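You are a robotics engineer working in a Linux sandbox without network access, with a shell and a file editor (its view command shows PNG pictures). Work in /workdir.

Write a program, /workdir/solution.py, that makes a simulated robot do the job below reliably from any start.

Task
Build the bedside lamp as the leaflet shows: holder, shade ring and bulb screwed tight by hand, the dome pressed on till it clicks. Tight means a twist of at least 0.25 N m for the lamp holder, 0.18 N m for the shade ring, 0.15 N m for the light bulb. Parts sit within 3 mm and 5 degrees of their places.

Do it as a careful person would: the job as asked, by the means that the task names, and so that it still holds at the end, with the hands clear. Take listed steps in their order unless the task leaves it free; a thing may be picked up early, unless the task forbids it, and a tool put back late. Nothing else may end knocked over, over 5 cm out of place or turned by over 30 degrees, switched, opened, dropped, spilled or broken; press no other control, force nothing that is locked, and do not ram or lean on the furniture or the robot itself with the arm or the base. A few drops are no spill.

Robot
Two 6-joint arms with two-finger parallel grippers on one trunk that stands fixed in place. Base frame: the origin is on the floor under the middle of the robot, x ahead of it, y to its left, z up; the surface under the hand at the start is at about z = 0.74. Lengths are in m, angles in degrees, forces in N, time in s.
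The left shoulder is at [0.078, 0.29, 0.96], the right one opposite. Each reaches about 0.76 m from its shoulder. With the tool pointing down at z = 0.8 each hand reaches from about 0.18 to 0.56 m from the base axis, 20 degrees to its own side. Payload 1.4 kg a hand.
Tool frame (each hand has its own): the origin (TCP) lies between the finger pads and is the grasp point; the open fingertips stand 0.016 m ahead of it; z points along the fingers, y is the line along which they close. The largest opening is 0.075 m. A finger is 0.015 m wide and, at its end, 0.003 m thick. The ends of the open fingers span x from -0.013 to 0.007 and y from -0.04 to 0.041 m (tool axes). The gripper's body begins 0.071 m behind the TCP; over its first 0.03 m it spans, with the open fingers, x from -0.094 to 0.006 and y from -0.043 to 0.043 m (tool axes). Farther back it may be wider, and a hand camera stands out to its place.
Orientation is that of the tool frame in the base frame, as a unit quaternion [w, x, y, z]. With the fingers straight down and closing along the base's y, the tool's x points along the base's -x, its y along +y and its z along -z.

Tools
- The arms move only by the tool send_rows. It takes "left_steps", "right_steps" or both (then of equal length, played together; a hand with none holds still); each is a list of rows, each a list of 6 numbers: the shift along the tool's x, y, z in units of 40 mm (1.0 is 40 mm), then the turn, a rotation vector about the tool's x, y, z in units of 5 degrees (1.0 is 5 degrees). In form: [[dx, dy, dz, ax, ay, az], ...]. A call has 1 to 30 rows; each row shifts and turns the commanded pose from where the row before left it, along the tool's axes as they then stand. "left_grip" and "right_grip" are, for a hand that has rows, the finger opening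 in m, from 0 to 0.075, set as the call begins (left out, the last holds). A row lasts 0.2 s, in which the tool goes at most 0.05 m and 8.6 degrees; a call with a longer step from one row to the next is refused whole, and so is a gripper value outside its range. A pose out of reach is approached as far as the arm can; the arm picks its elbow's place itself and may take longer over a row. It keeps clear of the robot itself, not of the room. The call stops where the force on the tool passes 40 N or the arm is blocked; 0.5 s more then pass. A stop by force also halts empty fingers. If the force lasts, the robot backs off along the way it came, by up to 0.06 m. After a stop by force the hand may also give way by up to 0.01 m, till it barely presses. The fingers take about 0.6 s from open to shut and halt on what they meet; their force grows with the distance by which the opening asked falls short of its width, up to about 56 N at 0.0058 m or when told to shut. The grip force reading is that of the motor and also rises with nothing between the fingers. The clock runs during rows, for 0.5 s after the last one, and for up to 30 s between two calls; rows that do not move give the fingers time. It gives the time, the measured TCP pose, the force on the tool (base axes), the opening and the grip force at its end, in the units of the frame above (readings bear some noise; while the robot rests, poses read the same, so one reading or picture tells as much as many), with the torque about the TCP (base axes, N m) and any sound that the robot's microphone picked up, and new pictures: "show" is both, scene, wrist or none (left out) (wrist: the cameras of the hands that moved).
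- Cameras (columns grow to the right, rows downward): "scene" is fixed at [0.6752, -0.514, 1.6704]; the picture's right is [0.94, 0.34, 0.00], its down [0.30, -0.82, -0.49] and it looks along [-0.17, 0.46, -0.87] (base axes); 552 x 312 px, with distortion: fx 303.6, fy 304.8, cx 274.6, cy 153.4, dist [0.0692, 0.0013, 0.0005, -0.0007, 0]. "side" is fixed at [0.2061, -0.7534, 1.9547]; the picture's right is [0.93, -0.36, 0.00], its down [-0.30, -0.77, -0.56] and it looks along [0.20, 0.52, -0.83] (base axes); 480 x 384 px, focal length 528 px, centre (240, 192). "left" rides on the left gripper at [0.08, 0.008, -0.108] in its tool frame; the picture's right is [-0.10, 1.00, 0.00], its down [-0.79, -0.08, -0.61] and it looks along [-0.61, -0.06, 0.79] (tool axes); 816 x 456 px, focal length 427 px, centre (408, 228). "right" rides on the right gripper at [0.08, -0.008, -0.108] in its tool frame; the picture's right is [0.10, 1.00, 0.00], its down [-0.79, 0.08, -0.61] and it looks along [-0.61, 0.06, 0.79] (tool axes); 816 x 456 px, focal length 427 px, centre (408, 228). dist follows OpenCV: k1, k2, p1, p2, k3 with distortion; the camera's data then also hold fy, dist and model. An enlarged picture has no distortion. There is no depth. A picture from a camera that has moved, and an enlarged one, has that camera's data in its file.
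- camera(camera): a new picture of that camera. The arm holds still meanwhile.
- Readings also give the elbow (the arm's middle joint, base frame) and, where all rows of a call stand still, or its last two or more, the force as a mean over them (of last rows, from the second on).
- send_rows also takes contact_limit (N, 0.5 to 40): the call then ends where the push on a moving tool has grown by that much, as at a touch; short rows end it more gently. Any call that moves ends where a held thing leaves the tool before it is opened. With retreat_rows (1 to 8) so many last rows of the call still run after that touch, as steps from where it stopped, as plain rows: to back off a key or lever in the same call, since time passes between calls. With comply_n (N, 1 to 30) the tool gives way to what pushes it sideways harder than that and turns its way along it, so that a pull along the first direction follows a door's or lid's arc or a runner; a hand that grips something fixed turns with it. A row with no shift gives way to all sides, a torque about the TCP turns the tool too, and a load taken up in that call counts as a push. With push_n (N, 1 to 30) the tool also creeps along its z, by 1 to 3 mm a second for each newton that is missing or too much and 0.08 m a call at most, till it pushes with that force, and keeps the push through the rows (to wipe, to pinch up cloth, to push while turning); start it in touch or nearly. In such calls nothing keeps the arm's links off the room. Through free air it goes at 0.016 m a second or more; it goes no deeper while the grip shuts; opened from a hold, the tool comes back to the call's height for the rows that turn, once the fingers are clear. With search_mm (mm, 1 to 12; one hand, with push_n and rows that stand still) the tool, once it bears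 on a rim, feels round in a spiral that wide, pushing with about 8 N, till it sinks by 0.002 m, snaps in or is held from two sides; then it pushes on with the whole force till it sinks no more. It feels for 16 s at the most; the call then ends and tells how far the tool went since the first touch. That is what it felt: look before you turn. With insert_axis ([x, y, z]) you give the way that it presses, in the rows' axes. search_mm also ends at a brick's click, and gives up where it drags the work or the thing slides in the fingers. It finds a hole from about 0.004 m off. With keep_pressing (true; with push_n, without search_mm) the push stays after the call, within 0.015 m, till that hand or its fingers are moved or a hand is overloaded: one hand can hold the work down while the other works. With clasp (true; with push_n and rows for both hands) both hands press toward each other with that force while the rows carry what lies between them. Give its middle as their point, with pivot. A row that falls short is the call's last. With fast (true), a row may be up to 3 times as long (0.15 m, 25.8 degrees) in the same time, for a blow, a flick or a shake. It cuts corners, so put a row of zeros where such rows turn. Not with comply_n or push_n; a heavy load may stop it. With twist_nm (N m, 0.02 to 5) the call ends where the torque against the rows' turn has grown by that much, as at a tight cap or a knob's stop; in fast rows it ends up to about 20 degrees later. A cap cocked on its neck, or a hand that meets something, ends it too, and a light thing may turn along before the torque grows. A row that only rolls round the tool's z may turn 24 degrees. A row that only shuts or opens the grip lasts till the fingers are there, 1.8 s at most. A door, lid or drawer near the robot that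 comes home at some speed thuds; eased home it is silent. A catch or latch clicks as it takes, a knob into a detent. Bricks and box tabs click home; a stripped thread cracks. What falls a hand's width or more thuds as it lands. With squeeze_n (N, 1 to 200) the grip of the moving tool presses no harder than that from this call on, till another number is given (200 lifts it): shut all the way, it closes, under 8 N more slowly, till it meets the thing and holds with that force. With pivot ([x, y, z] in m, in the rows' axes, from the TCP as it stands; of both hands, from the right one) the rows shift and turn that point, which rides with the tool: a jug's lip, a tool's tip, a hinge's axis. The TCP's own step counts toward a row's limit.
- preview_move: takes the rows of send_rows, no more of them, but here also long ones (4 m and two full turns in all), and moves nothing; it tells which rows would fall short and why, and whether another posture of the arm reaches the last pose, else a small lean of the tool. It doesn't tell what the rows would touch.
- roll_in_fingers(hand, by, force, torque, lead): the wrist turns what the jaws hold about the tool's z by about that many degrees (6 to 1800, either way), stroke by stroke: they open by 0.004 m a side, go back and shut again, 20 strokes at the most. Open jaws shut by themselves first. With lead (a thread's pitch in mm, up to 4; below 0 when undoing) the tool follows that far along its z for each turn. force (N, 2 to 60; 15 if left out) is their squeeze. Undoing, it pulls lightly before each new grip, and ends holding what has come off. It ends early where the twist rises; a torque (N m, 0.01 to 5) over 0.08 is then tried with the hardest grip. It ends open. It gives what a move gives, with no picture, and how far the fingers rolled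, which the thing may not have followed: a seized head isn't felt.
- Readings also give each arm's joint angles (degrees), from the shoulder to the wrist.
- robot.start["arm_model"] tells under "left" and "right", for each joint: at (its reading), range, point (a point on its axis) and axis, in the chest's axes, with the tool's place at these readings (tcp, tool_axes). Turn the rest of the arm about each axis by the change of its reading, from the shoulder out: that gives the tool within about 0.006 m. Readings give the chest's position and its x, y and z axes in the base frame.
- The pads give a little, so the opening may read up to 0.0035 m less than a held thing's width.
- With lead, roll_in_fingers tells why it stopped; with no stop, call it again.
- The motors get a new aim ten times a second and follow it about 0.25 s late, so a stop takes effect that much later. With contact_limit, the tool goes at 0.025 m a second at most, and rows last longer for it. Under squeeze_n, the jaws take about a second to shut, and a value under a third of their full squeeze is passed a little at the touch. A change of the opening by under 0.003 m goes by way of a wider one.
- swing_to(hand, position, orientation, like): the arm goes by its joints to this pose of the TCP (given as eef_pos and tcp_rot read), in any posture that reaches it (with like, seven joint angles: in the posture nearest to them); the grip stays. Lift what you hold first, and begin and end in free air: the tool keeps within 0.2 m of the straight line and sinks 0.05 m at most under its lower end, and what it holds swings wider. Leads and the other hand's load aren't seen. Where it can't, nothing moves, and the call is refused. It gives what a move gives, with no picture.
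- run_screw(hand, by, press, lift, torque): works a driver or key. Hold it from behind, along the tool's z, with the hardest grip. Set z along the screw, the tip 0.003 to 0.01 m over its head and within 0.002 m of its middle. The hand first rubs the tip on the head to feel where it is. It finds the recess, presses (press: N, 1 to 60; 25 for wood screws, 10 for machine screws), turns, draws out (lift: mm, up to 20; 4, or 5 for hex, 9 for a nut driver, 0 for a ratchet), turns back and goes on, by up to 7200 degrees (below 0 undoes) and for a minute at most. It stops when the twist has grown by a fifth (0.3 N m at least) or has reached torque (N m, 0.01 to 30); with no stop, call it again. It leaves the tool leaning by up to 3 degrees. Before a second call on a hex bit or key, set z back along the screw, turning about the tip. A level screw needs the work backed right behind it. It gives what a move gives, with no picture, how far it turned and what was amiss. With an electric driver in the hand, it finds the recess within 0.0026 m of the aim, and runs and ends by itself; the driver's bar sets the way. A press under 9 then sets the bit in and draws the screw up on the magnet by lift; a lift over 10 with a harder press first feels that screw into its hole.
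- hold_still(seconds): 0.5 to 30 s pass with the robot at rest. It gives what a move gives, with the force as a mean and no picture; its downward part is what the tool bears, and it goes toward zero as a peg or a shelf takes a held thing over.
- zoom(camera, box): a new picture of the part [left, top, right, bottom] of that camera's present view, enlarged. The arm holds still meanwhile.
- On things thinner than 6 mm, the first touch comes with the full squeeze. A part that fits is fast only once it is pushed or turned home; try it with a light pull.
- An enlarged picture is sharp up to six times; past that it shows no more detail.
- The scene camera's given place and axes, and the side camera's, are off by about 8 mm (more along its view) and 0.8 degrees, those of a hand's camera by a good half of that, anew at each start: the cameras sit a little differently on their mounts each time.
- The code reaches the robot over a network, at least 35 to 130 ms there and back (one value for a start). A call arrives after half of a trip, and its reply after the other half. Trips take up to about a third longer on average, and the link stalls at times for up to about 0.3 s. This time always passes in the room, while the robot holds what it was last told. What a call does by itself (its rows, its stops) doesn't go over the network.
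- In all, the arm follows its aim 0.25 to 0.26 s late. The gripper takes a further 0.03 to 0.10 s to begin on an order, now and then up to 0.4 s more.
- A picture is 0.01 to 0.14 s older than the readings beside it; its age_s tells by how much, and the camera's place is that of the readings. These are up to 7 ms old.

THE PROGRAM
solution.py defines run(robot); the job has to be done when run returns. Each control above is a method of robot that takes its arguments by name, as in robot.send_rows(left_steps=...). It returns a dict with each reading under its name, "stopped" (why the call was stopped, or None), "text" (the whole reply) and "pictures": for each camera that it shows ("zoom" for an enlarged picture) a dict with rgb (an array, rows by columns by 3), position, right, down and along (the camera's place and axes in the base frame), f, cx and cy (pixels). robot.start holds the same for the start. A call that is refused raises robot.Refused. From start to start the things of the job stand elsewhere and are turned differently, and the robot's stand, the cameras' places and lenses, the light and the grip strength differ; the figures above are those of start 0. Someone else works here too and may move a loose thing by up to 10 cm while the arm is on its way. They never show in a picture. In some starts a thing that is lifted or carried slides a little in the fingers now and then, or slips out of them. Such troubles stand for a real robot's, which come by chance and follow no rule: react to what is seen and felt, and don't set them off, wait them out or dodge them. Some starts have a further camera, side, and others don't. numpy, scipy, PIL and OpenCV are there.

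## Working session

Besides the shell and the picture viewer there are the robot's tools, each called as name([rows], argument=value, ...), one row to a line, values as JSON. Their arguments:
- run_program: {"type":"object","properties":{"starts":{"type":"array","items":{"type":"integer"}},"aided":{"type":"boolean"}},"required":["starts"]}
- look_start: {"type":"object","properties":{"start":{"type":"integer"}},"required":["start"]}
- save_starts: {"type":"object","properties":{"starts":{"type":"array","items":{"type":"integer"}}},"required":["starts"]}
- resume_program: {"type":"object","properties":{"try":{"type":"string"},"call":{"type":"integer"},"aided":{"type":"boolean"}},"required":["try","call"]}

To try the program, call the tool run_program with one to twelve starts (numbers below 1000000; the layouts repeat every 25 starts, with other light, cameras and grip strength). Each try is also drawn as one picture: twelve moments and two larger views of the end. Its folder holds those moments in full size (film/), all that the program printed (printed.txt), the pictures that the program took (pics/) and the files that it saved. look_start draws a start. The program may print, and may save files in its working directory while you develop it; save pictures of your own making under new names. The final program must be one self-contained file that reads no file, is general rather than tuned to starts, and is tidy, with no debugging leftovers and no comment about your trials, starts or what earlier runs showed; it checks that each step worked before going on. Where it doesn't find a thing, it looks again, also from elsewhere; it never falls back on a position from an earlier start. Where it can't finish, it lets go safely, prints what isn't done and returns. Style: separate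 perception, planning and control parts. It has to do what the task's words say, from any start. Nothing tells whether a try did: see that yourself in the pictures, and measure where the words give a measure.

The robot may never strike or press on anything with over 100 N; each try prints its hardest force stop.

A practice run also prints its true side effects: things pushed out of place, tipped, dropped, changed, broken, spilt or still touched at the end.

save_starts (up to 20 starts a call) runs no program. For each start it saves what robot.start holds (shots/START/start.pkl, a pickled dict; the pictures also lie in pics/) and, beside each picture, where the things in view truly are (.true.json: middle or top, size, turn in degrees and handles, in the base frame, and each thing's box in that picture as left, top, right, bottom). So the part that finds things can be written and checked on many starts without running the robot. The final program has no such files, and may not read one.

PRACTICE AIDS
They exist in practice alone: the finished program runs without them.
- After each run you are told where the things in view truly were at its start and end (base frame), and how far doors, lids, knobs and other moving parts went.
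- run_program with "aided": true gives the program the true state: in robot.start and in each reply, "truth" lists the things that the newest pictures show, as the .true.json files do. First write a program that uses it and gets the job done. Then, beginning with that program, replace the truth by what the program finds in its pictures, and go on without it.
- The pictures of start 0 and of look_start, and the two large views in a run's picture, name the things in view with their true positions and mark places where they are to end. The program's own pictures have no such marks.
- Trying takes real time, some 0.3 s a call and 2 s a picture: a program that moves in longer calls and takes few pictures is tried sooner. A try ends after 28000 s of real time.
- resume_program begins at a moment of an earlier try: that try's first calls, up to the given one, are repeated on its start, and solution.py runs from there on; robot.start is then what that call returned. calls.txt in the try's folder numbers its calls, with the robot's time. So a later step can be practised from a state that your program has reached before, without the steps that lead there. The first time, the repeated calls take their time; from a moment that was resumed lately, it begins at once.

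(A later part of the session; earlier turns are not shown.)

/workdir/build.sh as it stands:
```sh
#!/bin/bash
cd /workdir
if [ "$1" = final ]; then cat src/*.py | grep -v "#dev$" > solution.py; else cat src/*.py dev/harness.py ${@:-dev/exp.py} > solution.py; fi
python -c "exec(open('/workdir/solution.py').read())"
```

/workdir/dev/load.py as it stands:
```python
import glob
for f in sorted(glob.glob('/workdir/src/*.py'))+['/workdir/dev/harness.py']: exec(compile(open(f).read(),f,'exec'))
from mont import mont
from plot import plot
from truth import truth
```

```bash
cd /workdir && cat src/c_plan.py
```

```text
# ======================================================================================
# Planning
# ======================================================================================

class Grasp:
    """The tool's pose in a thing's own frame; any turn of it about the thing's axis does as well."""

    def __init__(self, position, rotation, width, cost=0.0):
        self.position, self.rotation, self.width, self.cost = position, rotation, width, cost

    @staticmethod
    def of(held, width):
        """The grasp that a thing is in, from where it lies in the tool's frame."""
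        forward = unit(np.cross([0, 1, 0], held.axis))
        rotation = np.array([forward, np.cross(held.axis, forward), held.axis])
        return Grasp(-rotation @ held.position, rotation, width)

    @property
    def opening(self):
        return min(self.width + 22 * MM, OPEN)

    def held(self, thing):
        return thing.moved(np.zeros(3), UP).within(self.position, self.rotation)

    def poses(self, thing, spins):
        spin = thing.axes @ turn(np.multiply.outer(spins, UP))
        return thing.position + spin @ self.position, spin @ self.rotation


def retreat(rotation, up=UP):
    """The direction in which a hand with these axes leaves a grasp; up is the thing's open side."""
    return unit(up - 0.7 * rotation[:, 2])


def tipped(rig, position, rotation, angle):
    """A tool's axes, tipped away from the arm's base; that unbends the wrist."""
    return turn(np.cross(UP, unit((rig.base - position) * [1, 1, 0])) * angle) @ rotation


def standoff(rig, position, rotation, up=UP):
    """The pose from which a hand comes into a grasp, and to which it leaves."""
    away = position + retreat(rotation, up) * 0.05
    poses = [(away, tipped(rig, position, rotation, tip * DEG)) for tip in (0, 4, 8, 12, -4, 16, -8, 20)]
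    return max(poses, key=lambda pose: min(rig.plan(*pose)[1], 3 * DEG))


# Where the fingers pinch each part: the height on it and its width there, and the spot of the pads (tool x and z), in mm.
PINCHES = {"foot": (69, 9.6, -4, 2), "cover": (29, 26, -1, 9), "collar": (8, 30, 0, 11), "sleeve": (28, 23.6, -2, 6),
           "bead": (12.5, 40, -1, 8), "spacer": (8, 44, 0, 11), "holder": (35, 37, -3, 5), "ring": (10, 50, -1, 9),
           "bulb": (53.7, 45, -3, 3), "dome": (71.5, 14.7, 0, 10)}
# A hand that leans far, to reach far, pinches so much nearer and higher (mm); that keeps its camera off the table.
FAR_SHIFTS = {"foot": (0, 13), "collar": (1.5, 4), "sleeve": (2, 4), "bead": (3, 7), "spacer": (2, 4)}
# Lying parts can also be pinched at their lower ends; those that stand on their heads are, the cover so far off its axis.
LOW_PINCHES = {"bulb": (13.5, 27, 0, 11), "holder": (7.5, 46, 0, 8), "cover": (5, 2.3, 0, 10)}
SKIRT = 61.2 * MM


def grasps_for(name, pitches):
    """Grasps of a part, leaning by each of the pitches (degrees, the best first)."""
    grasps = []
    for rank, pitch in enumerate(pitches):
        if name == "shade":
            for sign in (1, -1):
                rotation = turn([-sign * 22 * DEG, 0, 0]) @ tool_axes(0.0, pitch * DEG)
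                grasps.append(Grasp(np.array([0, sign * 65.2, 30.5]) * MM - rotation @ [0, 0, 6 * MM], rotation, 2.5 * MM, 0.6 * rank))
        else:
            nearer, higher = np.array(FAR_SHIFTS.get(name, (0, 0))) * MM * np.clip((pitch - 46) / 6, 0, 1) * (pitch < 70)
            rotation = tool_axes(0.0, pitch * DEG)
            pinches = [PINCHES[name]] * (name != "holder" or pitch > -70)
            pinches += [LOW_PINCHES[name]] if abs(pitch) > 70 and name in LOW_PINCHES and name in LYING else []
            for height, width, x, z in np.array(pinches) * MM:
                grasps.append(Grasp([-nearer, 0, height + higher] - rotation @ [x, 0, z], rotation, width, 0.6 * rank))
    return grasps


def headlong_grasps(name, pitches):
    """Grasps of a part that stands on its head."""
    height, width, x, z = np.array(LOW_PINCHES[name]) * MM
    rotations = [turn([np.pi, 0, 0]) @ tool_axes(0.0, pitch * DEG) for pitch in pitches]
    return [Grasp([0, aside, height] - rotation @ [x, 0, z], rotation, width, 0.6 * rank)
            for rank, rotation in enumerate(rotations) for aside in ((SKIRT, -SKIRT) if name == "cover" else (0,))]


ROBOT_STAND = np.vstack([grid([0.18], np.arange(-0.435, 0.44, 0.015), [0.8, 0.82, 0.84, 0.865]),
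                         grid([0.04, 0.08, 0.12, 0.15], np.arange(-0.44, 0.45, 0.02), [0.865]),
                         grid([-0.01], [-0.03, 0.03], np.arange(0.88, 1.4, 0.03))])


PARKED = np.array([-50, -5, 110, 50, 90, 0]) * DEG


def out_of_sight(rig, eye):
    """Postures beside the table, those first that hide least of it from an eye."""
    postures = [np.array([swing, *folded, 90, 0]) * DEG for swing in (-50, -75, -100) for folded in ((-5, 110, 50), (25, 75, 45))]
    places = grid(np.arange(0.26, 0.74, 0.03), np.arange(-0.6, 0.61, 0.03), [TABLE])
    return sorted(postures, key=lambda joints: Limb(rig.frames(joints)).hides(places, eye).sum() + 8 * length(joints - PARKED))


def survey_postures(rig, middle):
    """Joint readings from which the hand camera looks over the table in different ways."""
    outward = 1 if rig.side == "left" else -1
    for aside, reach, height, swing, tip in ((0.2, 0.22, 0.97, 0, 0), (0.05, 0.28, 0.95, -25, -10), (0, 0.3, 0.96, 35, -20),
                                             (-0.1, 0.3, 0.97, 0, 15), (0, 0.33, 0.94, 10, -30), (0.1, 0.25, 0.97, -10, -5)):
        target = middle + [0, outward * aside, 0]
        way = bearing(target - rig.base)
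        position = (rig.base + heading(way) * reach) * [1, 1, 0] + UP * height
        pitch = np.arctan2(length((target - position)[:2]) + 0.08, height + 0.1 - TABLE) + (tip - 28) * DEG
        joints, room = rig.plan(position, tool_axes(way + outward * swing * DEG, max(pitch, 0)))
        if room > 0:
            yield joints


class Ground:
    """The stretch of table between the places where things have stood.

    Beyond it the table may end, or something else may stand: on the far side a wall that leans outward is assumed.
    """

    RING = np.array([heading(angle) for angle in np.arange(0, 360, 30) * DEG])

    def __init__(self):
        self.corners = self.wall = np.zeros((0, 3))

    @staticmethod
    def hull(points):
        return points[ConvexHull(points[:, :2]).vertices] * [1, 1, 0]

    @property
    def middle(self):
        return (self.corners.min(0) + self.corners.max(0)) / 2 + UP * TABLE

    def extend(self, things, bases):
        self.corners = self.hull(np.vstack([self.corners] + [thing.middle + self.RING * thing.shape.radius for thing in things]))
        rim, wall = self.hull(np.vstack([self.corners] + [base + self.RING * 0.3 for base in bases])), []
        for a, b in zip(rim, np.roll(rim, -1, 0)):
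            outward = unit(np.cross(b - a, UP))
            for height in np.arange(0.02, 0.29, 0.025) if outward[0] > 0.2 else ():
                wall.append(np.linspace(a, b, int(length(b - a) / 0.025) + 2) + outward * (0.03 + 0.7 * height) + UP * (TABLE + height))
        self.wall = np.vstack(wall)

    def depth(self, places):
        """How far inside each place lies."""
        borders = ConvexHull(self.corners[:, :2]).equations
        return -(places[:, :2] @ borders[:, :2].T + borders[:, 2]).max(1)


class Space:
    """The room that one arm has among the things, the robot's stand and the other arm."""

    def __init__(self, rig, things, fixed, other_frames):
        self.rig = rig
        tcp, tool, points, _ = other_frames
        body = grid(np.linspace(-0.095, 0.1, 7), [-0.065, 0, 0.065], [-0.17, -0.13, -0.1, -0.07])
        fingers = grid([-0.02, 0.008], [-0.045, 0, 0.045], [-0.03, 0.016])
        other_hand = np.vstack([body[(body[:, 0] < 0.01) | (body[:, 1] == 0)], fingers])
        self.points = np.vstack([thing.cloud for thing in things] + [ROBOT_STAND, fixed, other_hand @ tool.T + tcp])
        self.high_points = cKDTree(self.points[self.points[:, 2] > TABLE + 0.045])
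        self.other_balls = arm_balls(points)

    def clearance(self, joints, opening, held=None, table=True):
        """The least gap round the arm, its hand and what it holds, for each row of joint readings; 40 mm at the most.

        The wrist also has to keep off the base's axis, where the robot cannot follow a pose.
        """
        gaps = []
        fingers = np.vstack([(block.corners + [0, opening / 2, 0]) * [1, sign, 1] for block in FINGER for sign in (1, -1)])
        body = np.vstack([PALM.corners, CAMERA.corners])
        corners = np.vstack([fingers, body] + ([] if held is None else [held.cloud]))
        for tcp, tool, points, _ in zip(*self.rig.frames(np.atleast_2d(joints))):
            balls = arm_balls(points)
            own, base = self.points - tcp, (np.vstack([balls[0] - UP * 0.04, balls[:3]]) - tcp) @ tool
            own = own[length(own) < 0.22] @ tool
            gap = [0.04, length(balls[:, None] - self.other_balls).min() - 0.125, self.high_points.query(balls[7:])[0].min() - 0.047,
                   length((points[5] - points[0])[:2]) - 0.07]
            near = [block.distance(own) for block in (PALM, WRIST, CAMERA)] + [block.distance(from_pad(own, opening)) for block in FINGER]
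            near += [block.distance((self.other_balls - tcp) @ tool) - 0.08 for block in (PALM, WRIST, CAMERA)]
            near += [block.distance(base) - 0.055 for block in (PALM, WRIST, CAMERA)]
            near += [block.distance(from_pad(base, opening)) - 0.055 for block in FINGER]
            if held is not None:
                near += [held.shape.distance((points - held.position) @ held.axes) - radius for points, radius in ((own, 0), (base, 0.055))]
            near.append(tcp[2] + (corners if table else body) @ tool[2] - TABLE)
            gaps.append(min(min(gap), np.concatenate(near).min()))
        return np.array(gaps)

    def leg_is_free(self, a, b, opening, held, ends, margin):
        """Whether a straight joint-space leg keeps a margin; next to the route's ends less is asked."""
        tcp, tool = self.rig.frames(np.linspace(a, b, 5))[:2]
        sweep = length(np.diff(tcp, axis=0)).sum() + 0.1 * length(turn_vector(tool[0].T @ tool[-1]))
        joints = np.linspace(a, b, int(sweep / (0.8 * margin)) + 2)
        tcp = self.rig.frames(joints)[0]
        needed = np.min([np.full(len(tcp), margin)] + [gap - 2 * MM + 8 * margin * length(tcp - end) for end, gap in ends], 0)
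        order = np.argsort(np.arange(len(joints)) % 4, kind="stable")
        return all(self.clearance(joints[k], opening, held)[0] >= needed[k] for k in order)

    def waypoints(self, start, goal):
        """Postures above and behind the way, and folded ones."""
        nodes = [np.array([angle, *folded]) for angle in np.linspace(start[0], goal[0], 3)
                 for folded in np.array([[-5, 110, 50, 90, 0], [0, 85, 50, 90, 0]]) * DEG]
        for joints in (start, goal, (start + goal) / 2):
            tcp, tool = self.rig.frames(joints)[:2]
            back = unit((self.rig.base - tcp) * [1, 1, 0])
            for up, inward, tip in ((0.05, 0, 0), (0.1, 0, 0), (0.05, 0.08, 0), (0.12, 0.1, 0),
                                    (0.1, 0.03, 20), (0.17, 0.05, 25), (0.25, 0.1, 40)):
                via, room = self.rig.plan(tcp + UP * up + back * inward, tipped(self.rig, tcp, tool, tip * DEG), joints)
                if room > 2 * DEG:
                    nodes.append(via)
        return nodes

    def route(self, start, goal, opening, held=None):
        """Joint readings to pass through on a free way from start to goal."""
        ends = [(self.rig.frames(q)[0], min(self.clearance(q, opening, held)[0], 0.018)) for q in (start, goal)]
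        for margin in (0.018, 0.012, 0.007):
            free = partial(self.leg_is_free, opening=opening, held=held, ends=ends, margin=margin)
            way = cheapest_way([start, goal] + self.waypoints(start, goal), free) or explored_way(start, goal, free, self.rig.chain.limits)
            if way:
                return np.array(way)
        raise Trouble("the %s arm has no free way" % self.rig.side)

    def choose(self, grasp, stops, spins=None):
        """The best turn of a grasp about the thing's axis, for the thing at each of the stops in turn.

        Gives (merit, spin, joint readings at the stops), or None.
        """
        if spins is None:
            spins = bearing(stops[0].position - self.rig.base) + np.arange(0, 360, 12) * DEG
        tips = FINGER[0].corners[[0, 1, 6]] + [0, grasp.opening / 2, 0]
        for stop in stops:
            positions, rotations = grasp.poses(stop, spins)
            spins = spins[positions[:, 2] + (rotations[:, 2] @ np.vstack([tips, tips * [1, -1, 1]]).T).min(1) > TABLE - 2.5 * MM]
        if not len(spins):
            return None
        solved = [self.rig.plan(*grasp.poses(stop, spins)) for stop in stops]
        joints, room = np.stack([s[0] for s in solved], 1), np.min([s[1] for s in solved], 0)
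        merit = np.minimum(room / (12 * DEG), 1) * 3 - length(joints[:, 0, 4:] - [90 * DEG, 0]) - grasp.cost
        best = None
        for k in sorted(np.flatnonzero(room > 2 * DEG), key=lambda k: -merit[k]):
            if best and merit[k] + 4 < best[0]:
                break
            gap = self.clearance(joints[k], grasp.opening, table=False).min()
            score = merit[k] + 4 * min(gap / 0.015, 1)
            if gap > 3 * MM and (best is None or score > best[0]):
                best = score, spins[k], joints[k]
        return best

    def sweep(self, grasp, stops):
        """The longest clockwise turn of a grasp about a thing's axis that is free at all stops, as spins 6 degrees apart."""
        spins = -np.arange(0, 360, 6) * DEG
        free = np.ones(len(spins), bool)
        for stop in stops:
            joints, room = self.rig.plan(*grasp.poses(stop, spins))
            free &= room > 5.5 * DEG
            free[free] = self.clearance(joints[free], grasp.opening) > 6 * MM
        first = np.argmin(free)
        run = max(np.split(np.arange(len(free)), np.flatnonzero(~np.roll(free, -first))), key=len)
        return spins[first] - run[1:] * 6 * DEG

    def lookout(self, target, elevation, doubt, blinds, joints_now):
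        """Joint readings from which the hand camera sees a point well, looking across the direction of doubt; or None."""
        around, distance, rise = grid(np.arange(-72, 73, 12) * DEG, [0.24, 0.28, 0.33, 0.39, 0.45], np.array([0, 8, 18]) * DEG).T
        around = around + bearing(self.rig.base - target)
        rays = apply(turn(np.multiply.outer(around, UP)) @ turn(np.multiply.outer(elevation + rise, [0, -1, 0])), [1, 0, 0])
        eyes = target + distance[:, None] * rays
        rotations = tool_axes(around + np.pi, 58 * DEG - elevation - rise)
        joints, room = self.rig.plan(eyes - rotations @ self.rig.eye, rotations)
        merit = 3 * np.sin(around - bearing(doubt)) ** 2 - 5 * distance - 2 * rise - 0.3 * length(joints - joints_now)
        for k in sorted(np.flatnonzero(room > 3 * DEG), key=lambda k: -merit[k]):
            if not any(blind.hides(target[None], eyes[k])[0] for blind in blinds) and self.clearance(joints[k], OPEN)[0] > 0.03:
                return joints[k]
        return None


def deepest(held, radius):
    """How far a rod may rise through a held part, from its underside, before it nears the hand's body."""
    heights = np.arange(0, 0.15, MM)
    rod = held.at(heights[:, None])
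    return heights[np.cumprod(np.min([block.distance(rod) for block in (PALM, WRIST, CAMERA)], 0) > radius + 6 * MM) > 0][-1]


def cheapest_way(nodes, free):
    """The postures on the cheapest way of free legs from the first node to the second, or None."""
    cost = length((np.array(nodes)[:, None] - nodes) * [1, 1, 1, 0.6, 0.4, 0.3]) + 0.1
    checked = set()
    while True:
        total, before = dijkstra(cost, indices=0, return_predecessors=True)
        if np.isinf(total[1]):
            return None
        way = [1]
        while way[0]:
            way.insert(0, before[way[0]])
        for a, b in zip(way, way[1:]):
            if (a, b) not in checked and not free(nodes[a], nodes[b]):
                cost[a, b] = np.inf
                break
            checked.add((a, b))
        else:
            return [nodes[k] for k in way[1:]]


def explored_way(start, goal, free, limits):
    """Grows trees of free legs from both ends, at random, till they meet. Gives the postures on the way, or None."""
    dice, trees = np.random.default_rng(0), [[[start]], [[goal]]]
    for attempt in range(240):
        own, other = trees[attempt % 2], trees[1 - attempt % 2]
        branch = own[dice.integers(len(own))]
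        node = branch[-1] + dice.normal([0, -4, 0, 2, 0, 0], [10, 10, 12, 12, 8, 12]) * dice.uniform(0.4, 1.5) * DEG
        node = np.clip(node, limits[0] + 4 * DEG + np.eye(6)[2] * STRETCHED, limits[1] - 4 * DEG)
        if free(branch[-1], node):
            own.append(branch + [node])
            nearest = min(other, key=lambda branch: length(branch[-1] - node))
            if free(node, nearest[-1]):
                return cheapest_way([start, goal] + own[-1][1:] + nearest[1:], free)
    return None


def gaps_at(places, radius, things):
    """The gap round a disc on the table at each place."""
    gaps = [length((places - thing.middle)[:, :2]) - length((thing.cloud - thing.middle)[:, :2]).max() for thing in things]
    return np.min(gaps, 0) - radius


def free_places(thing, things, ground, base):
    """Places where an arm may set a thing down, those first that are roomy, handy and near to it."""
    places = grid(np.arange(0.27, 0.72, 0.025), np.arange(-0.55, 0.56, 0.025), [0.0])
    radius = max(thing.shape.radius, thing.shape.height / 2)
    gaps, reach, way = gaps_at(places, radius, things), length((places - base)[:, :2]), length((places - thing.middle)[:, :2])
    free = (gaps > 0.015) & (ground.depth(places) > min(radius + 0.015, 0.06)) & (reach < 0.63)
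    return places[free][np.argsort((np.abs(reach - 0.37) + 6 * np.maximum(0.045 - gaps, 0) + 0.5 * way)[free])]


def handover_poses(name, giver_base, taker_base):
    """A part in the air between the arms, with its top toward the one that is to take it."""
    toward = bearing(taker_base - giver_base)
    axes = [heading(toward + yaw * DEG) * np.cos(rise * DEG) + UP * np.sin(rise * DEG) for yaw in (-45, 0, 45) for rise in (0, 25)]
    return [Thing(name, place, axis) for place in grid([0.3, 0.38], [-0.1, 0, 0.1], [0.97]) for axis in axes]


def awkwardness(places, bases):
    """How far each place is from being within both arms' reach, and handy for one of them."""
    distances = np.sort(length((places[:, None] - bases)[..., :2]))
    return (np.maximum(distances - [0.45, 0.52], 0) + np.maximum(0.35 - distances, 0)).sum(1)


def dragging_way(foot, things, ground, bases):
    """Places through which the foot can be dragged, between the things, to a handier site; none if that gains little."""
    steps = np.arange(-45, 46) * 0.01
    places = foot.position + grid(steps, steps, [0.0])
    start, gaps = len(places) // 2, gaps_at(places, SHAPES["cover"].radius, things)
    free = (gaps > min(0.012, gaps[start] - 2 * MM)) & (ground.depth(places) > 0.05)
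    free &= (places[:, 0] > 0.3) & (places[:, 0] < foot.position[0] + 0.06)
    free = np.union1d(np.flatnonzero(free), start)
    places, gaps, start = places[free], gaps[free], np.searchsorted(free, start)
    a, b = cKDTree(places).query_pairs(0.023, output_type="ndarray").T
    toll = 1 + (np.maximum(0.04 - gaps, 0) / 0.012) ** 2
    graph = coo_matrix((length(places[a] - places[b]) * (toll[a] + toll[b]) / 2, (a, b)), (len(places),) * 2)
    effort, before = dijkstra(graph, directed=False, indices=start, return_predecessors=True)
    cost = awkwardness(places, bases) + np.maximum(0.025 - gaps, 0) + 0.04 * effort
    way = [cost.argmin()]
    if cost[way[0]] > cost[start] - 0.02:
        return places[:0]
    while way[0] != start:
        way.insert(0, before[way[0]])
    return places[way]
```

```bash
cd /workdir && cat dev/tumb.py dev/mock2.py; ls runs/051_start206 | head -50; for s in 201 204 206 208; do echo "== $s"; grep -nE "^(STOCK|credit|TROUBLE|DROPPED)" runs/051_start$s/log.txt | tail -12 | cut -c1-250; done
```

```text
exec(open('/workdir/dev/prof2.py').read())
import re
VERBOSE=len(os.environ.get('V',''))>0
def snap(*a): pass
def stock_errors(job): return ''
def batches(d):
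    fs=sorted(glob.glob(d+'/v*_stock.pkl'),key=lambda f:int(re.search(r'/v(\d+)_',f).group(1)));out=[[]];last=None
    for f in fs:
        n=int(re.search(r'/v(\d+)_',f).group(1))
        if last and n!=last+1: out.append([])
        out[-1].append(f);last=n
    return out
if __name__=='__main__':
  for arg in sys.argv[1:]:
    d,j,b=arg.split(':');d='runs/'+d
    job=undump(f'{d}/job{j}.pkl',None);views=[load(f)[0] for f in batches(d)[int(b)]]
    for v in views:
        if v.rig: v.rig=[h.rig for h in job.hands if h.side==v.rig.side][0]
    miss=job.missing();old=list(job.things());t=time.time();job.take_stock(views)
    new=[t for t in job.loose if t not in old]
    F=job.finders(views)
    print(arg,'was missing',miss,'%.0fs'%(time.time()-t),[(t.name,t.middle*1000,round(np.arccos(t.axis[2])/DEG,1),round(t.lowest*1000,1),round(credit(F,t,job.things(t)),2)) for t in new],[l.strip() for l in open(d+'/log.txt') if l.startswith('DROPPED')][-1:])
    dump(job,'/tmp/tumb_%s.pkl'%d[-3:])
exec(open('/workdir/dev/mock.py').read().split("if __name__")[0])
for arg in sys.argv[1:]:
    t0=time.time();job=JOB[0]=undump(arg,Counting(None));job.s=0;job.rows=0;job.note=[];job.now='x'
    for h in job.hands: h.joints=h.aim=PARKED.copy();h.held=None;h.opening=OPEN
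    step=STEPS[len(job.lamp)-1]
    try: job.perform(step)
    except Trouble as e:
        import traceback;print('TROUBLE',e,[f.name for f in traceback.extract_tb(e.__traceback__)])
    print(arg,' '.join(job.note),'cpu',round(time.time()-t0),flush=True)
calls.txt
film
film.png
job1.pkl
job2.pkl
job3.pkl
job4.pkl
job5.pkl
log.txt
pics
printed.txt
solution.py
v001_scene.jpg
v001_scene.pkl
v002_stock.jpg
v002_stock.pkl
v003_stock.jpg
v003_stock.pkl
v004_stock.jpg
v004_stock.pkl
v005_stock.jpg
v005_stock.pkl
v006_stock.jpg
v006_stock.pkl
v007_stock.jpg
v007_stock.pkl
v008_stock.jpg
v008_stock.pkl
v009_stock.jpg
v009_stock.pkl
v010_stock.jpg
v010_stock.pkl
v011_stock.jpg
v011_stock.pkl
v012_stock.jpg
v012_stock.pkl
v013_stock.jpg
v013_stock.pkl
v014_stock.jpg
v014_stock.pkl
v015_foot_near.jpg
v015_foot_near.pkl
v016_foot_near.jpg
v016_foot_near.pkl
v017_cover_near.jpg
v017_cover_near.pkl
v018_cover_near.jpg
v018_cover_near.pkl
v019_cover_seat.jpg
v019_cover_seat.pkl
== 201
407:credit [('stand', 0.95), ('ring', 0.87), ('dome', 0.96), ('bulb', 0.83)]
408:STOCK missing ['shade'] stand[1.  0.3 0. ] ring[1.2 0.3 0. ] dome[1.4 1.5 0. ] bulb[ 1.2 -6.   0. ] foot[-151.5  127.3    0. ] cover[109.5  32.3   2. ] collar[-48.5   3.3  36. ] sleeve[  72.5 -198.7   47. ] bead[-26.5 154.3  87. ] collar[-48.5   
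409:TROUBLE shade no shade is found that a hand can take t 1563.8 1572.3 ['build:2350', 'perform:2475', 'perform:2299', 'pick:1950']
434:credit [('stand', 0.95), ('ring', 0.85), ('dome', 1.02), ('bulb', 0.83)]
435:STOCK missing ['shade'] stand[1.  0.3 0. ] ring[1.2 0.3 0. ] dome[1.4 1.5 0. ] bulb[ 1.2 -6.   0. ] foot[-151.8  127.9    0. ] cover[109.2  32.9   2. ] collar[-48.8   3.9  36. ] sleeve[  72.2 -198.1   47. ] bead[-26.8 154.9  87. ] collar[-48.8   
436:TROUBLE shade no shade is found that a hand can take t 1687.3 1695.8 ['build:2350', 'perform:2475', 'perform:2299', 'pick:1950']
463:credit [('stand', 0.94), ('ring', 0.88), ('dome', 0.88), ('bulb', 0.75)]
464:STOCK missing ['shade'] stand[1.  0.3 0. ] ring[1.2 0.3 0. ] dome[1.4 1.5 0. ] bulb[ 1.2 -6.   0. ] foot[-150.1  128.3    0. ] cover[110.9  33.3   2. ] collar[-47.1   4.3  36. ] sleeve[  73.9 -197.7   47. ] bead[-25.1 155.3  87. ] collar[-47.1   
465:TROUBLE shade no shade is found that a hand can take t 1813.9 1822.4 ['build:2350', 'perform:2475', 'perform:2299', 'pick:1950']
488:credit [('stand', 0.96), ('ring', 0.87), ('dome', 1.01), ('bulb', 0.82)]
489:STOCK missing ['shade'] stand[1.  0.3 0. ] ring[1.2 0.3 0. ] dome[1.4 1.5 0. ] bulb[ 1.2 -6.   0. ] foot[-150.9  127.5    0. ] cover[110.1  32.5   2. ] collar[-47.9   3.5  36. ] sleeve[  73.1 -198.5   47. ] bead[-25.9 154.5  87. ] collar[-47.9   
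490:TROUBLE shade no shade is found that a hand can take t 1934.0 1942.4 ['build:2350', 'perform:2475', 'perform:2299', 'pick:1950']
== 204
262:credit [('holder', 0.85), ('ring', 0.9), ('bulb', 0.83), ('dome', 0.98), ('spacer', 0.84), ('stand', 0.92), ('bead', 0.68), ('shade', 0.71), ('collar', 0.84)]
263:STOCK missing [] holder[-1.7 -1.8  0. ] ring[-2.3 -2.4  0. ] bulb[-2.4 -1.4  0. ] dome[-4.  -1.7  0. ] spacer[-2.4 -3.   0. ] stand[-2.7 -1.5  0. ] bead[ 0.7 -4.5  0. ] shade[-3.2 -4.   0. ] collar[-68.4  24.    0. ] sleeve[  38.3 -125.    11.8] 
271:TROUBLE sleeve no sleeve is found that a hand can take t 1261.6 1200.7 ['build:2350', 'perform:2475', 'perform:2299', 'pick:1950']
282:credit [('holder', 0.87), ('ring', 0.91), ('bulb', 0.88), ('dome', 1.04), ('spacer', 0.85), ('stand', 0.88), ('shade', 0.77), ('collar', 0.85), ('sleeve', 0.78), ('bead', 0.86)]
283:STOCK missing [] holder[-1.7 -1.7  0. ] ring[-2.4 -2.4  0. ] bulb[-2.4 -1.3  0. ] dome[-4.  -1.6  0. ] spacer[-2.5 -2.9  0. ] stand[-2.7 -1.5  0. ] shade[-3.4 -3.7  0. ] collar[-68.4  24.    0. ] sleeve[  39.1 -125.4   11.8] bead[-107.   51.    0
284:TROUBLE sleeve no sleeve is found that a hand can take t 1339.9 1343.2 ['build:2350', 'perform:2475', 'perform:2299', 'pick:1950']
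297:credit [('holder', 0.87), ('ring', 0.91), ('bulb', 0.85), ('dome', 0.98), ('spacer', 0.84), ('stand', 0.92), ('shade', 0.65), ('collar', 0.84), ('sleeve', 0.76), ('bead', 0.86)]
298:STOCK missing [] holder[-1.7 -1.7  0. ] ring[-2.4 -2.4  0. ] bulb[-2.4 -1.3  0. ] dome[-4.  -1.6  0. ] spacer[-2.5 -2.9  0. ] stand[-2.7 -1.5  0. ] shade[-3.4 -3.7  0. ] collar[-68.4  24.    0. ] sleeve[  39.1 -125.4   11.8] bead[-107.   51.    0
299:TROUBLE sleeve no sleeve is found that a hand can take t 1425.4 1428.7 ['build:2350', 'perform:2475', 'perform:2299', 'pick:1950']
309:credit [('holder', 0.84), ('ring', 0.91), ('bulb', 0.81), ('dome', 0.96), ('spacer', 0.83), ('stand', 0.92), ('shade', 0.7), ('collar', 0.84), ('sleeve', 0.76), ('bead', 0.81)]
310:STOCK missing [] holder[-1.7 -1.7  0. ] ring[-2.4 -2.4  0. ] bulb[-2.4 -1.3  0. ] dome[-4.  -1.6  0. ] spacer[-2.5 -2.9  0. ] stand[-2.7 -1.5  0. ] shade[-3.4 -3.7  0. ] collar[-68.4  24.    0. ] sleeve[  39.1 -125.4   11.8] bead[-107.   51.    0
311:TROUBLE sleeve no sleeve is found that a hand can take t 1500.3 1503.4 ['build:2350', 'perform:2475', 'perform:2299', 'pick:1950']
== 206
55:credit [('spacer', 0.77), ('collar', 0.77), ('sleeve', 0.79), ('collar', 0.77), ('stand', 0.92), ('holder', 0.83), ('shade', 0.77), ('ring', 0.82), ('dome', 0.95), ('bulb', 0.8), ('bead', 0.83)]
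56:STOCK missing [] spacer[-1.9 -2.1  0. ] collar[-1.2 -1.5  0. ] sleeve[-0.8 -2.3  0. ] collar[-1.5 -2.7  0. ] stand[-1.1 -0.9  0. ] holder[-1.1 -1.7  0. ] shade[-2.  -1.8  0. ] ring[-1.4 -1.7  0. ] dome[-0.8 -3.9  0. ] bulb[-1.1 -4.8  0. ] bead[-0.
57:TROUBLE cover no cover is found that a hand can take t 285.8 296.4 ['build:2350', 'perform:2475', 'perform:2299', 'pick:1950']
68:credit [('spacer', 0.74), ('collar', 0.78), ('sleeve', 0.82), ('collar', 0.76), ('stand', 0.95), ('holder', 0.82), ('shade', 0.8), ('ring', 0.82), ('dome', 1.03), ('bulb', 0.81), ('bead', 0.8), ('cover', 0.79)]
69:STOCK missing [] spacer[-1.9 -2.1  0. ] collar[-1.2 -1.5  0. ] sleeve[-0.8 -2.3  0. ] collar[-1.5 -2.7  0. ] stand[-1.1 -0.9  0. ] holder[-1.1 -1.7  0. ] shade[-2.  -1.8  0. ] ring[-1.4 -1.7  0. ] dome[-0.8 -3.9  0. ] bulb[-1.1 -4.8  0. ] bead[-0.
70:TROUBLE cover no cover is found that a hand can take t 388.7 391.6 ['build:2350', 'perform:2475', 'perform:2299', 'pick:1950']
83:credit [('spacer', 0.78), ('collar', 0.78), ('sleeve', 0.83), ('collar', 0.78), ('stand', 0.76), ('holder', 0.8), ('shade', 0.76), ('ring', 0.85), ('dome', 0.98), ('bulb', 0.85), ('bead', 0.79), ('cover', 0.8)]
84:STOCK missing [] spacer[-1.9 -2.1  0. ] collar[-1.2 -1.5  0. ] sleeve[-0.8 -2.3  0. ] collar[-1.5 -2.7  0. ] stand[-1.1 -0.9  0. ] holder[-1.1 -1.7  0. ] shade[-2.  -1.8  0. ] ring[-1.4 -1.7  0. ] dome[-0.8 -3.9  0. ] bulb[-1.1 -4.8  0. ] bead[-0.
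85:TROUBLE cover no cover is found that a hand can take t 489.4 492.2 ['build:2350', 'perform:2475', 'perform:2299', 'pick:1950']
96:credit [('spacer', 0.71), ('collar', 0.78), ('sleeve', 0.82), ('collar', 0.78), ('stand', 0.91), ('holder', 0.81), ('shade', 0.77), ('ring', 0.83), ('dome', 0.98), ('bulb', 0.82), ('bead', 0.78), ('cover', 0.83)]
97:STOCK missing [] spacer[-1.9 -2.1  0. ] collar[-1.2 -1.5  0. ] sleeve[-0.8 -2.3  0. ] collar[-1.5 -2.7  0. ] stand[-1.1 -0.9  0. ] holder[-1.1 -1.7  0. ] shade[-2.  -1.8  0. ] ring[-1.4 -1.7  0. ] dome[-0.8 -3.9  0. ] bulb[-1.1 -4.8  0. ] bead[-0.
98:TROUBLE cover no cover is found that a hand can take t 583.9 586.8 ['build:2350', 'perform:2475', 'perform:2299', 'pick:1950']
== 208
327:credit [('ring', 0.91), ('holder', 0.84), ('stand', 0.88), ('spacer', 0.88), ('bulb', 0.88), ('dome', 1.02), ('shade', 0.74), ('collar', 0.68)]
328:STOCK missing ['bead', 'collar'] ring[-0.2 -1.4  0. ] holder[-0.5 -0.7  0. ] stand[-0.2 -0.9  0. ] spacer[-1.1 -0.9  0. ] bulb[-0.  -1.4  0. ] dome[ 0.1 -0.9  0. ] shade[-1.  -0.6  0. ] foot[-217.9   86.9    0. ] cover[   4.1 -152.1    2. ] colla
329:TROUBLE bead no bead is found that a hand can take t 1401.6 1411.2 ['build:2350', 'perform:2475', 'perform:2299', 'pick:1950']
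352:credit [('ring', 0.91), ('holder', 0.82), ('stand', 0.93), ('spacer', 0.88), ('bulb', 0.83), ('dome', 0.98), ('shade', 0.81)]
353:STOCK missing ['bead', 'collar'] ring[-0.2 -1.4  0. ] holder[-0.5 -0.7  0. ] stand[-0.2 -0.9  0. ] spacer[-1.1 -0.9  0. ] bulb[-0.  -1.4  0. ] dome[ 0.1 -0.9  0. ] shade[-1.  -0.6  0. ] foot[-217.9   87.7    0. ] cover[   4.1 -151.3    2. ] colla
354:TROUBLE bead no bead is found that a hand can take t 1529.0 1538.5 ['build:2350', 'perform:2475', 'perform:2299', 'pick:1950']
381:credit [('ring', 0.9), ('holder', 0.85), ('stand', 0.87), ('spacer', 0.87), ('bulb', 0.87), ('dome', 0.95), ('shade', 0.75)]
382:STOCK missing ['bead', 'collar'] ring[-0.2 -1.4  0. ] holder[-0.5 -0.7  0. ] stand[-0.2 -0.9  0. ] spacer[-1.1 -0.9  0. ] bulb[-0.  -1.4  0. ] dome[ 0.1 -0.9  0. ] shade[-1.  -0.6  0. ] foot[-217.5   86.3    0. ] cover[   4.5 -152.7    2. ] colla
383:TROUBLE bead no bead is found that a hand can take t 1662.6 1672.4 ['build:2350', 'perform:2475', 'perform:2299', 'pick:1950']
404:credit [('ring', 0.91), ('holder', 0.83), ('stand', 0.88), ('spacer', 0.87), ('bulb', 0.86), ('dome', 0.97), ('shade', 0.77)]
405:STOCK missing ['bead', 'collar'] ring[-0.2 -1.4  0. ] holder[-0.5 -0.7  0. ] stand[-0.2 -0.9  0. ] spacer[-1.1 -0.9  0. ] bulb[-0.  -1.4  0. ] dome[ 0.1 -0.9  0. ] shade[-1.  -0.6  0. ] foot[-218.3   86.7    0. ] cover[   3.7 -152.3    2. ] colla
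406:TROUBLE bead no bead is found that a hand can take t 1786.7 1796.2 ['build:2350', 'perform:2475', 'perform:2299', 'pick:1950']
```

```bash
cd /workdir && ./build.sh && cat dev/prof2.py dev/mock.py dev/load.py | head -120; ls runs/051_start206/*.pkl | grep job; ls runs/051_start204/*.pkl | grep job;  ls runs/051_start208/*.pkl | grep job
```

```text
exec(open('/workdir/dev/load.py').read())
import sys,glob
def load(f):
    v,things=undump(f,None);v.image=cv2.GaussianBlur(v.rgb.astype(np.float32),(0,0),0.7)+12;return v,things
def refine(name,fn,p,files,tilt=3*DEG):
    p=np.array(p,float);p0=p.copy();obs=[]
    for f in files:
        v,things=load(f)
        for t in things:
            if t.name==name: obs.append([v,t,[o for o in things if o is not t],t.middle.copy(),f])
    for reach in (8,6,4,3,3,2,2,2):
        S=Shape(fn(*p),SHAPES[name].colour);A=S.section;B=np.roll(A,-1,0);dP=[(np.array(fn(*(p+0.01*e)))/1000-A)/0.01 for e in np.eye(len(p))]
        n=len(p)+6*len(obs);Js=[];offs=[];ws=[]
        for i,o in enumerate(obs):
            v,t,others=o[:3];t.shape=S
            X,N=v.outline(t,others)
            if len(X)<5: continue
            off,g=v.seek(X,N,reach);a=v.leverage(X,N)
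            l=(X-t.position)@t.axes;rz=np.c_[np.hypot(l[:,0],l[:,1]),l[:,2]];er=l[:,:2]/np.maximum(rz[:,:1],1e-9)
            tt=np.clip(((rz[:,None]-A)*(B-A)).sum(2)/np.maximum(((B-A)**2).sum(1),1e-12),0,1)
            kk=np.linalg.norm(A+tt[...,None]*(B-A)-rz[:,None],axis=2).argmin(1);tk=tt[np.arange(len(X)),kk][:,None]
            J=np.zeros((len(X),n))
            for j,d in enumerate(dP):
                e=d[kk]*(1-tk)+d[(kk+1)%len(A)]*tk
                J[:,j]=(a*(np.c_[er*e[:,:1],e[:,1]]@t.axes.T)).sum(1)
            J[:,len(p)+6*i:len(p)+6*i+6]=np.c_[a/1000,np.cross(X-t.middle,a)*DEG]
            Js.append(J);offs.append(off);ws.append(g)
        J=np.concatenate(Js);off=np.concatenate(offs);w0=np.concatenate(ws)
        Pm=np.diag([1.0]*len(p)+[0.3,0.3,0.3,.3,.3,.3]*len(obs));e0=np.r_[p0-p,np.concatenate([np.r_[(o[3]-o[1].middle)*1000,np.cross(o[1].axis,UP)/DEG] for o in obs])]
        x=np.zeros(n)
        for it in range(6):
            w=w0/(1+((off-J@x)/max(0.3*reach,0.7))**2)**2
            x=np.linalg.solve(J.T@(J*w[:,None])+Pm,J.T@(w*off)+Pm@e0)
        p+=x[:len(p)]
        for i,o in enumerate(obs):
            d=x[len(p)+6*i:len(p)+6*i+6];t=o[1];m=t.middle+d[:3]/1000;ax=turn(d[3:]*DEG)@t.axis;o[1]=t.moved(m-ax*t.shape.height/2,ax)
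        print(reach,np.round(p,2),'sup %.2f'%np.mean((np.abs(off-J@x)<1)&(w0>0.2)),len(obs))
    return p,obs
exec(open('/workdir/dev/load.py').read())
import sys,json
QUIET=[True]
_log=log
def log(*a):
    if not QUIET[0] or str(a[0]).startswith(('DRAG','TROUBLE','NO POST','!!')): _log('   ',*a)
def snap(*a): pass
def short(h): return ''
def TT(*a): return ''
def kd(*a): pass
def on_trouble(job,step,trouble):
    import traceback
    _log('    TROUBLE',step.name,trouble,[f.name+':'+str(f.lineno) for f in traceback.extract_tb(trouble.__traceback__)]);dump(job,'/tmp/mock%d.pkl'%job.s);raise SystemExit
class Counting: 
    Refused=KeyError
    def __init__(s,start): s.start=start
JOB=[None]
def follow(self,path,rest=2,strain=None,**o):
    path=np.atleast_2d(path);job=JOB[0]
    if 'grip' in o: self.opening=o['grip']
    room=np.minimum(path-self.rig.chain.limits[0],self.rig.chain.limits[1]-path).min()
    if room<1.5*DEG: log('!! limit',self.side,job.now,round(room/DEG,1),path[np.minimum(path-self.rig.chain.limits[0],self.rig.chain.limits[1]-path).min(1).argmin()]/DEG)
    true,ok=self.rig.chain.solve(*self.rig.frames(path)[:2],path);room=self.rig.chain.room(true)
    if room.min()<0.5*DEG or true[:,2].min()<22*DEG or not ok.all(): log('!! true',self.side,job.now,sys._getframe(1).f_code.co_name,sys._getframe(2).f_code.co_name,ok.all(),true[room.argmin()]/DEG,true[:,2].min()/DEG)
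    if path[:,2].min()<22*DEG: log('!! stretched',self.side,job.now,path[:,2].min()/DEG)
    job.rows+=len(path)+rest+4
    but=[] if self.held is None else job.lamp
    caller=sys._getframe(1).f_code.co_name
    if caller!='travel':
        p=job.partner(self);gap=Space(self.rig,job.things(*but),job.ground.wall,p.rig.frames(p.joints)).clearance(path[::2],self.opening,None,table=False).min()
        if gap<(-1 if job.now in ('cover','ring') else 2)*MM: log('!! gap',self.side,job.now,caller,sys._getframe(2).f_code.co_name,round(gap*1000,1))
    self.joints=self.aim=path[-1]
def settle(self,position,rotation,*a,**k): self.slide(position,rotation);return 0
def sink(self,depth,push=0): self.slide(self.pose[0]-UP*depth);return True
def grip(self,opening,squeeze=200,rows=1): self.opening=opening
def take(self,hand,thing,grasp,squeeze):
    hand.opening=grasp.width;hand.held,hand.grasp=thing.within(*hand.pose),grasp
def gauge(self,hand,step,mouth,posted=True):
    watcher=self.partner(hand);eye=watcher.rig.camera(watcher.posture)[0]
    if not posted:
        ray=mouth.point-hand.rig.camera(hand.posture)[0]
        if not self.watch(watcher,mouth.point,step.watch,ray): log('NO POST',step.name)
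        else:
            e=mouth.point-watcher.rig.camera(watcher.posture)[0];self.note.append('w%.0f/%.0f'%(length(e)*100,abs(np.sin(bearing(e)-bearing(ray)))*10))
def stroke(self,hand,step,spins,goal,push=0.0):
    grasp=Grasp.of(hand.held,hand.grasp.width)
    spin = spins[0] + wrap(bearing(np.cross(hand.pose[1][:, 1], UP)) - spins[0])
    hand.wind(grasp,self.lamp[-1].shifted(-UP*1.5*MM),spin,spins[-1],step.lead)
    self.k+=1;self.note.append('%s%d'%(hand.side[0],round((spin-spins[-1])/DEG)));self.lamp[-1]=self.on_lamp(step.name,step.seat)
    return spins[-1],(0.0,0.0,0.15,0.5)[min(self.k,3)]
Hand.follow=follow;Hand.settle=settle;Hand.sink=sink;Hand.grip=grip;Hand.relax=Hand.recount=lambda s:False;Hand.bear_down=lambda s,p:setattr(s,"clicked",True)
Job.take=take;Job.gauge=gauge;Job.stroke=stroke
Job.look=Job.learn=Job.place_lamp=Job.check_grip=lambda s,*a:None
Job.refit=lambda s,view,thing,guess,spread:guess
Job.sight=lambda s,view,step:(step.seat,1)
def free_hands(self,step,keep):
    self.now='free';real_free(self,step,keep)
real_free=Job.free_hands;Job.free_hands=free_hands
_perform=Job.perform
def perform(self,step):
    self.now=step.name;self.k=0;self.note.append(step.name[:3]+':');_perform(self,step)
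Job.perform=perform
_pp=Job.plan_pick
def plan_pick(self,*a,**k):
    r=_pp(self,*a,**k);self.note.append('none' if not r else '%s%.0f'%(r[0].side[0].upper(),np.arccos(-r[3].rotation[2,2])/DEG));return r
Job.plan_pick=plan_pick
def layout(s):
    T=truth(s);out=[]
    for t in T:
        if t['name'] in NAMES:
            n=NAMES[t['name']]
            if t['tilt']>30:
                m=lying_poses(n)[20];out.append(m.shifted(np.array(t['centre'])*[1,1,0]))
            else: out.append(Thing(n,t['centre'][:2]+[t['foot_top_z'][0]]))
    return out
def mock(s):
    t0=time.time()
    start=pickle.load(open(f'/workdir/shots/{s}/start.pkl','rb'));job=JOB[0]=Job(Counting(start));job.s=s;job.rows=0;job.note=[];job.now='start'
    if os.path.exists(f'/workdir/dev/cv/rigs{s%25}.pkl'):
        rigs=undump(f'/workdir/dev/cv/rigs{(s+int(os.environ.get("ROT",0)))%25}.pkl',None)
        for h,r in zip(job.hands,rigs): h.rig.errors=r.errors.copy()
    things=layout(s);job.lamp=[t for t in things if t.name=='foot'];job.loose=[t for t in things if t.name!='foot'];job.ground.extend(things,job.bases);job.scene_pose=1
runs/051_start206/job1.pkl
runs/051_start206/job2.pkl
runs/051_start206/job3.pkl
runs/051_start206/job4.pkl
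runs/051_start206/job5.pkl
runs/051_start204/job1.pkl
runs/051_start204/job2.pkl
runs/051_start204/job3.pkl
runs/051_start204/job4.pkl
runs/051_start204/job5.pkl
runs/051_start204/job6.pkl
runs/051_start204/job7.pkl
runs/051_start204/job8.pkl
runs/051_start204/job9.pkl
runs/051_start208/job1.pkl
runs/051_start208/job2.pkl
runs/051_start208/job3.pkl
runs/051_start208/job4.pkl
runs/051_start208/job5.pkl
runs/051_start208/job6.pkl
runs/051_start208/job7.pkl
runs/051_start208/job8.pkl
runs/051_start208/job9.pkl
```

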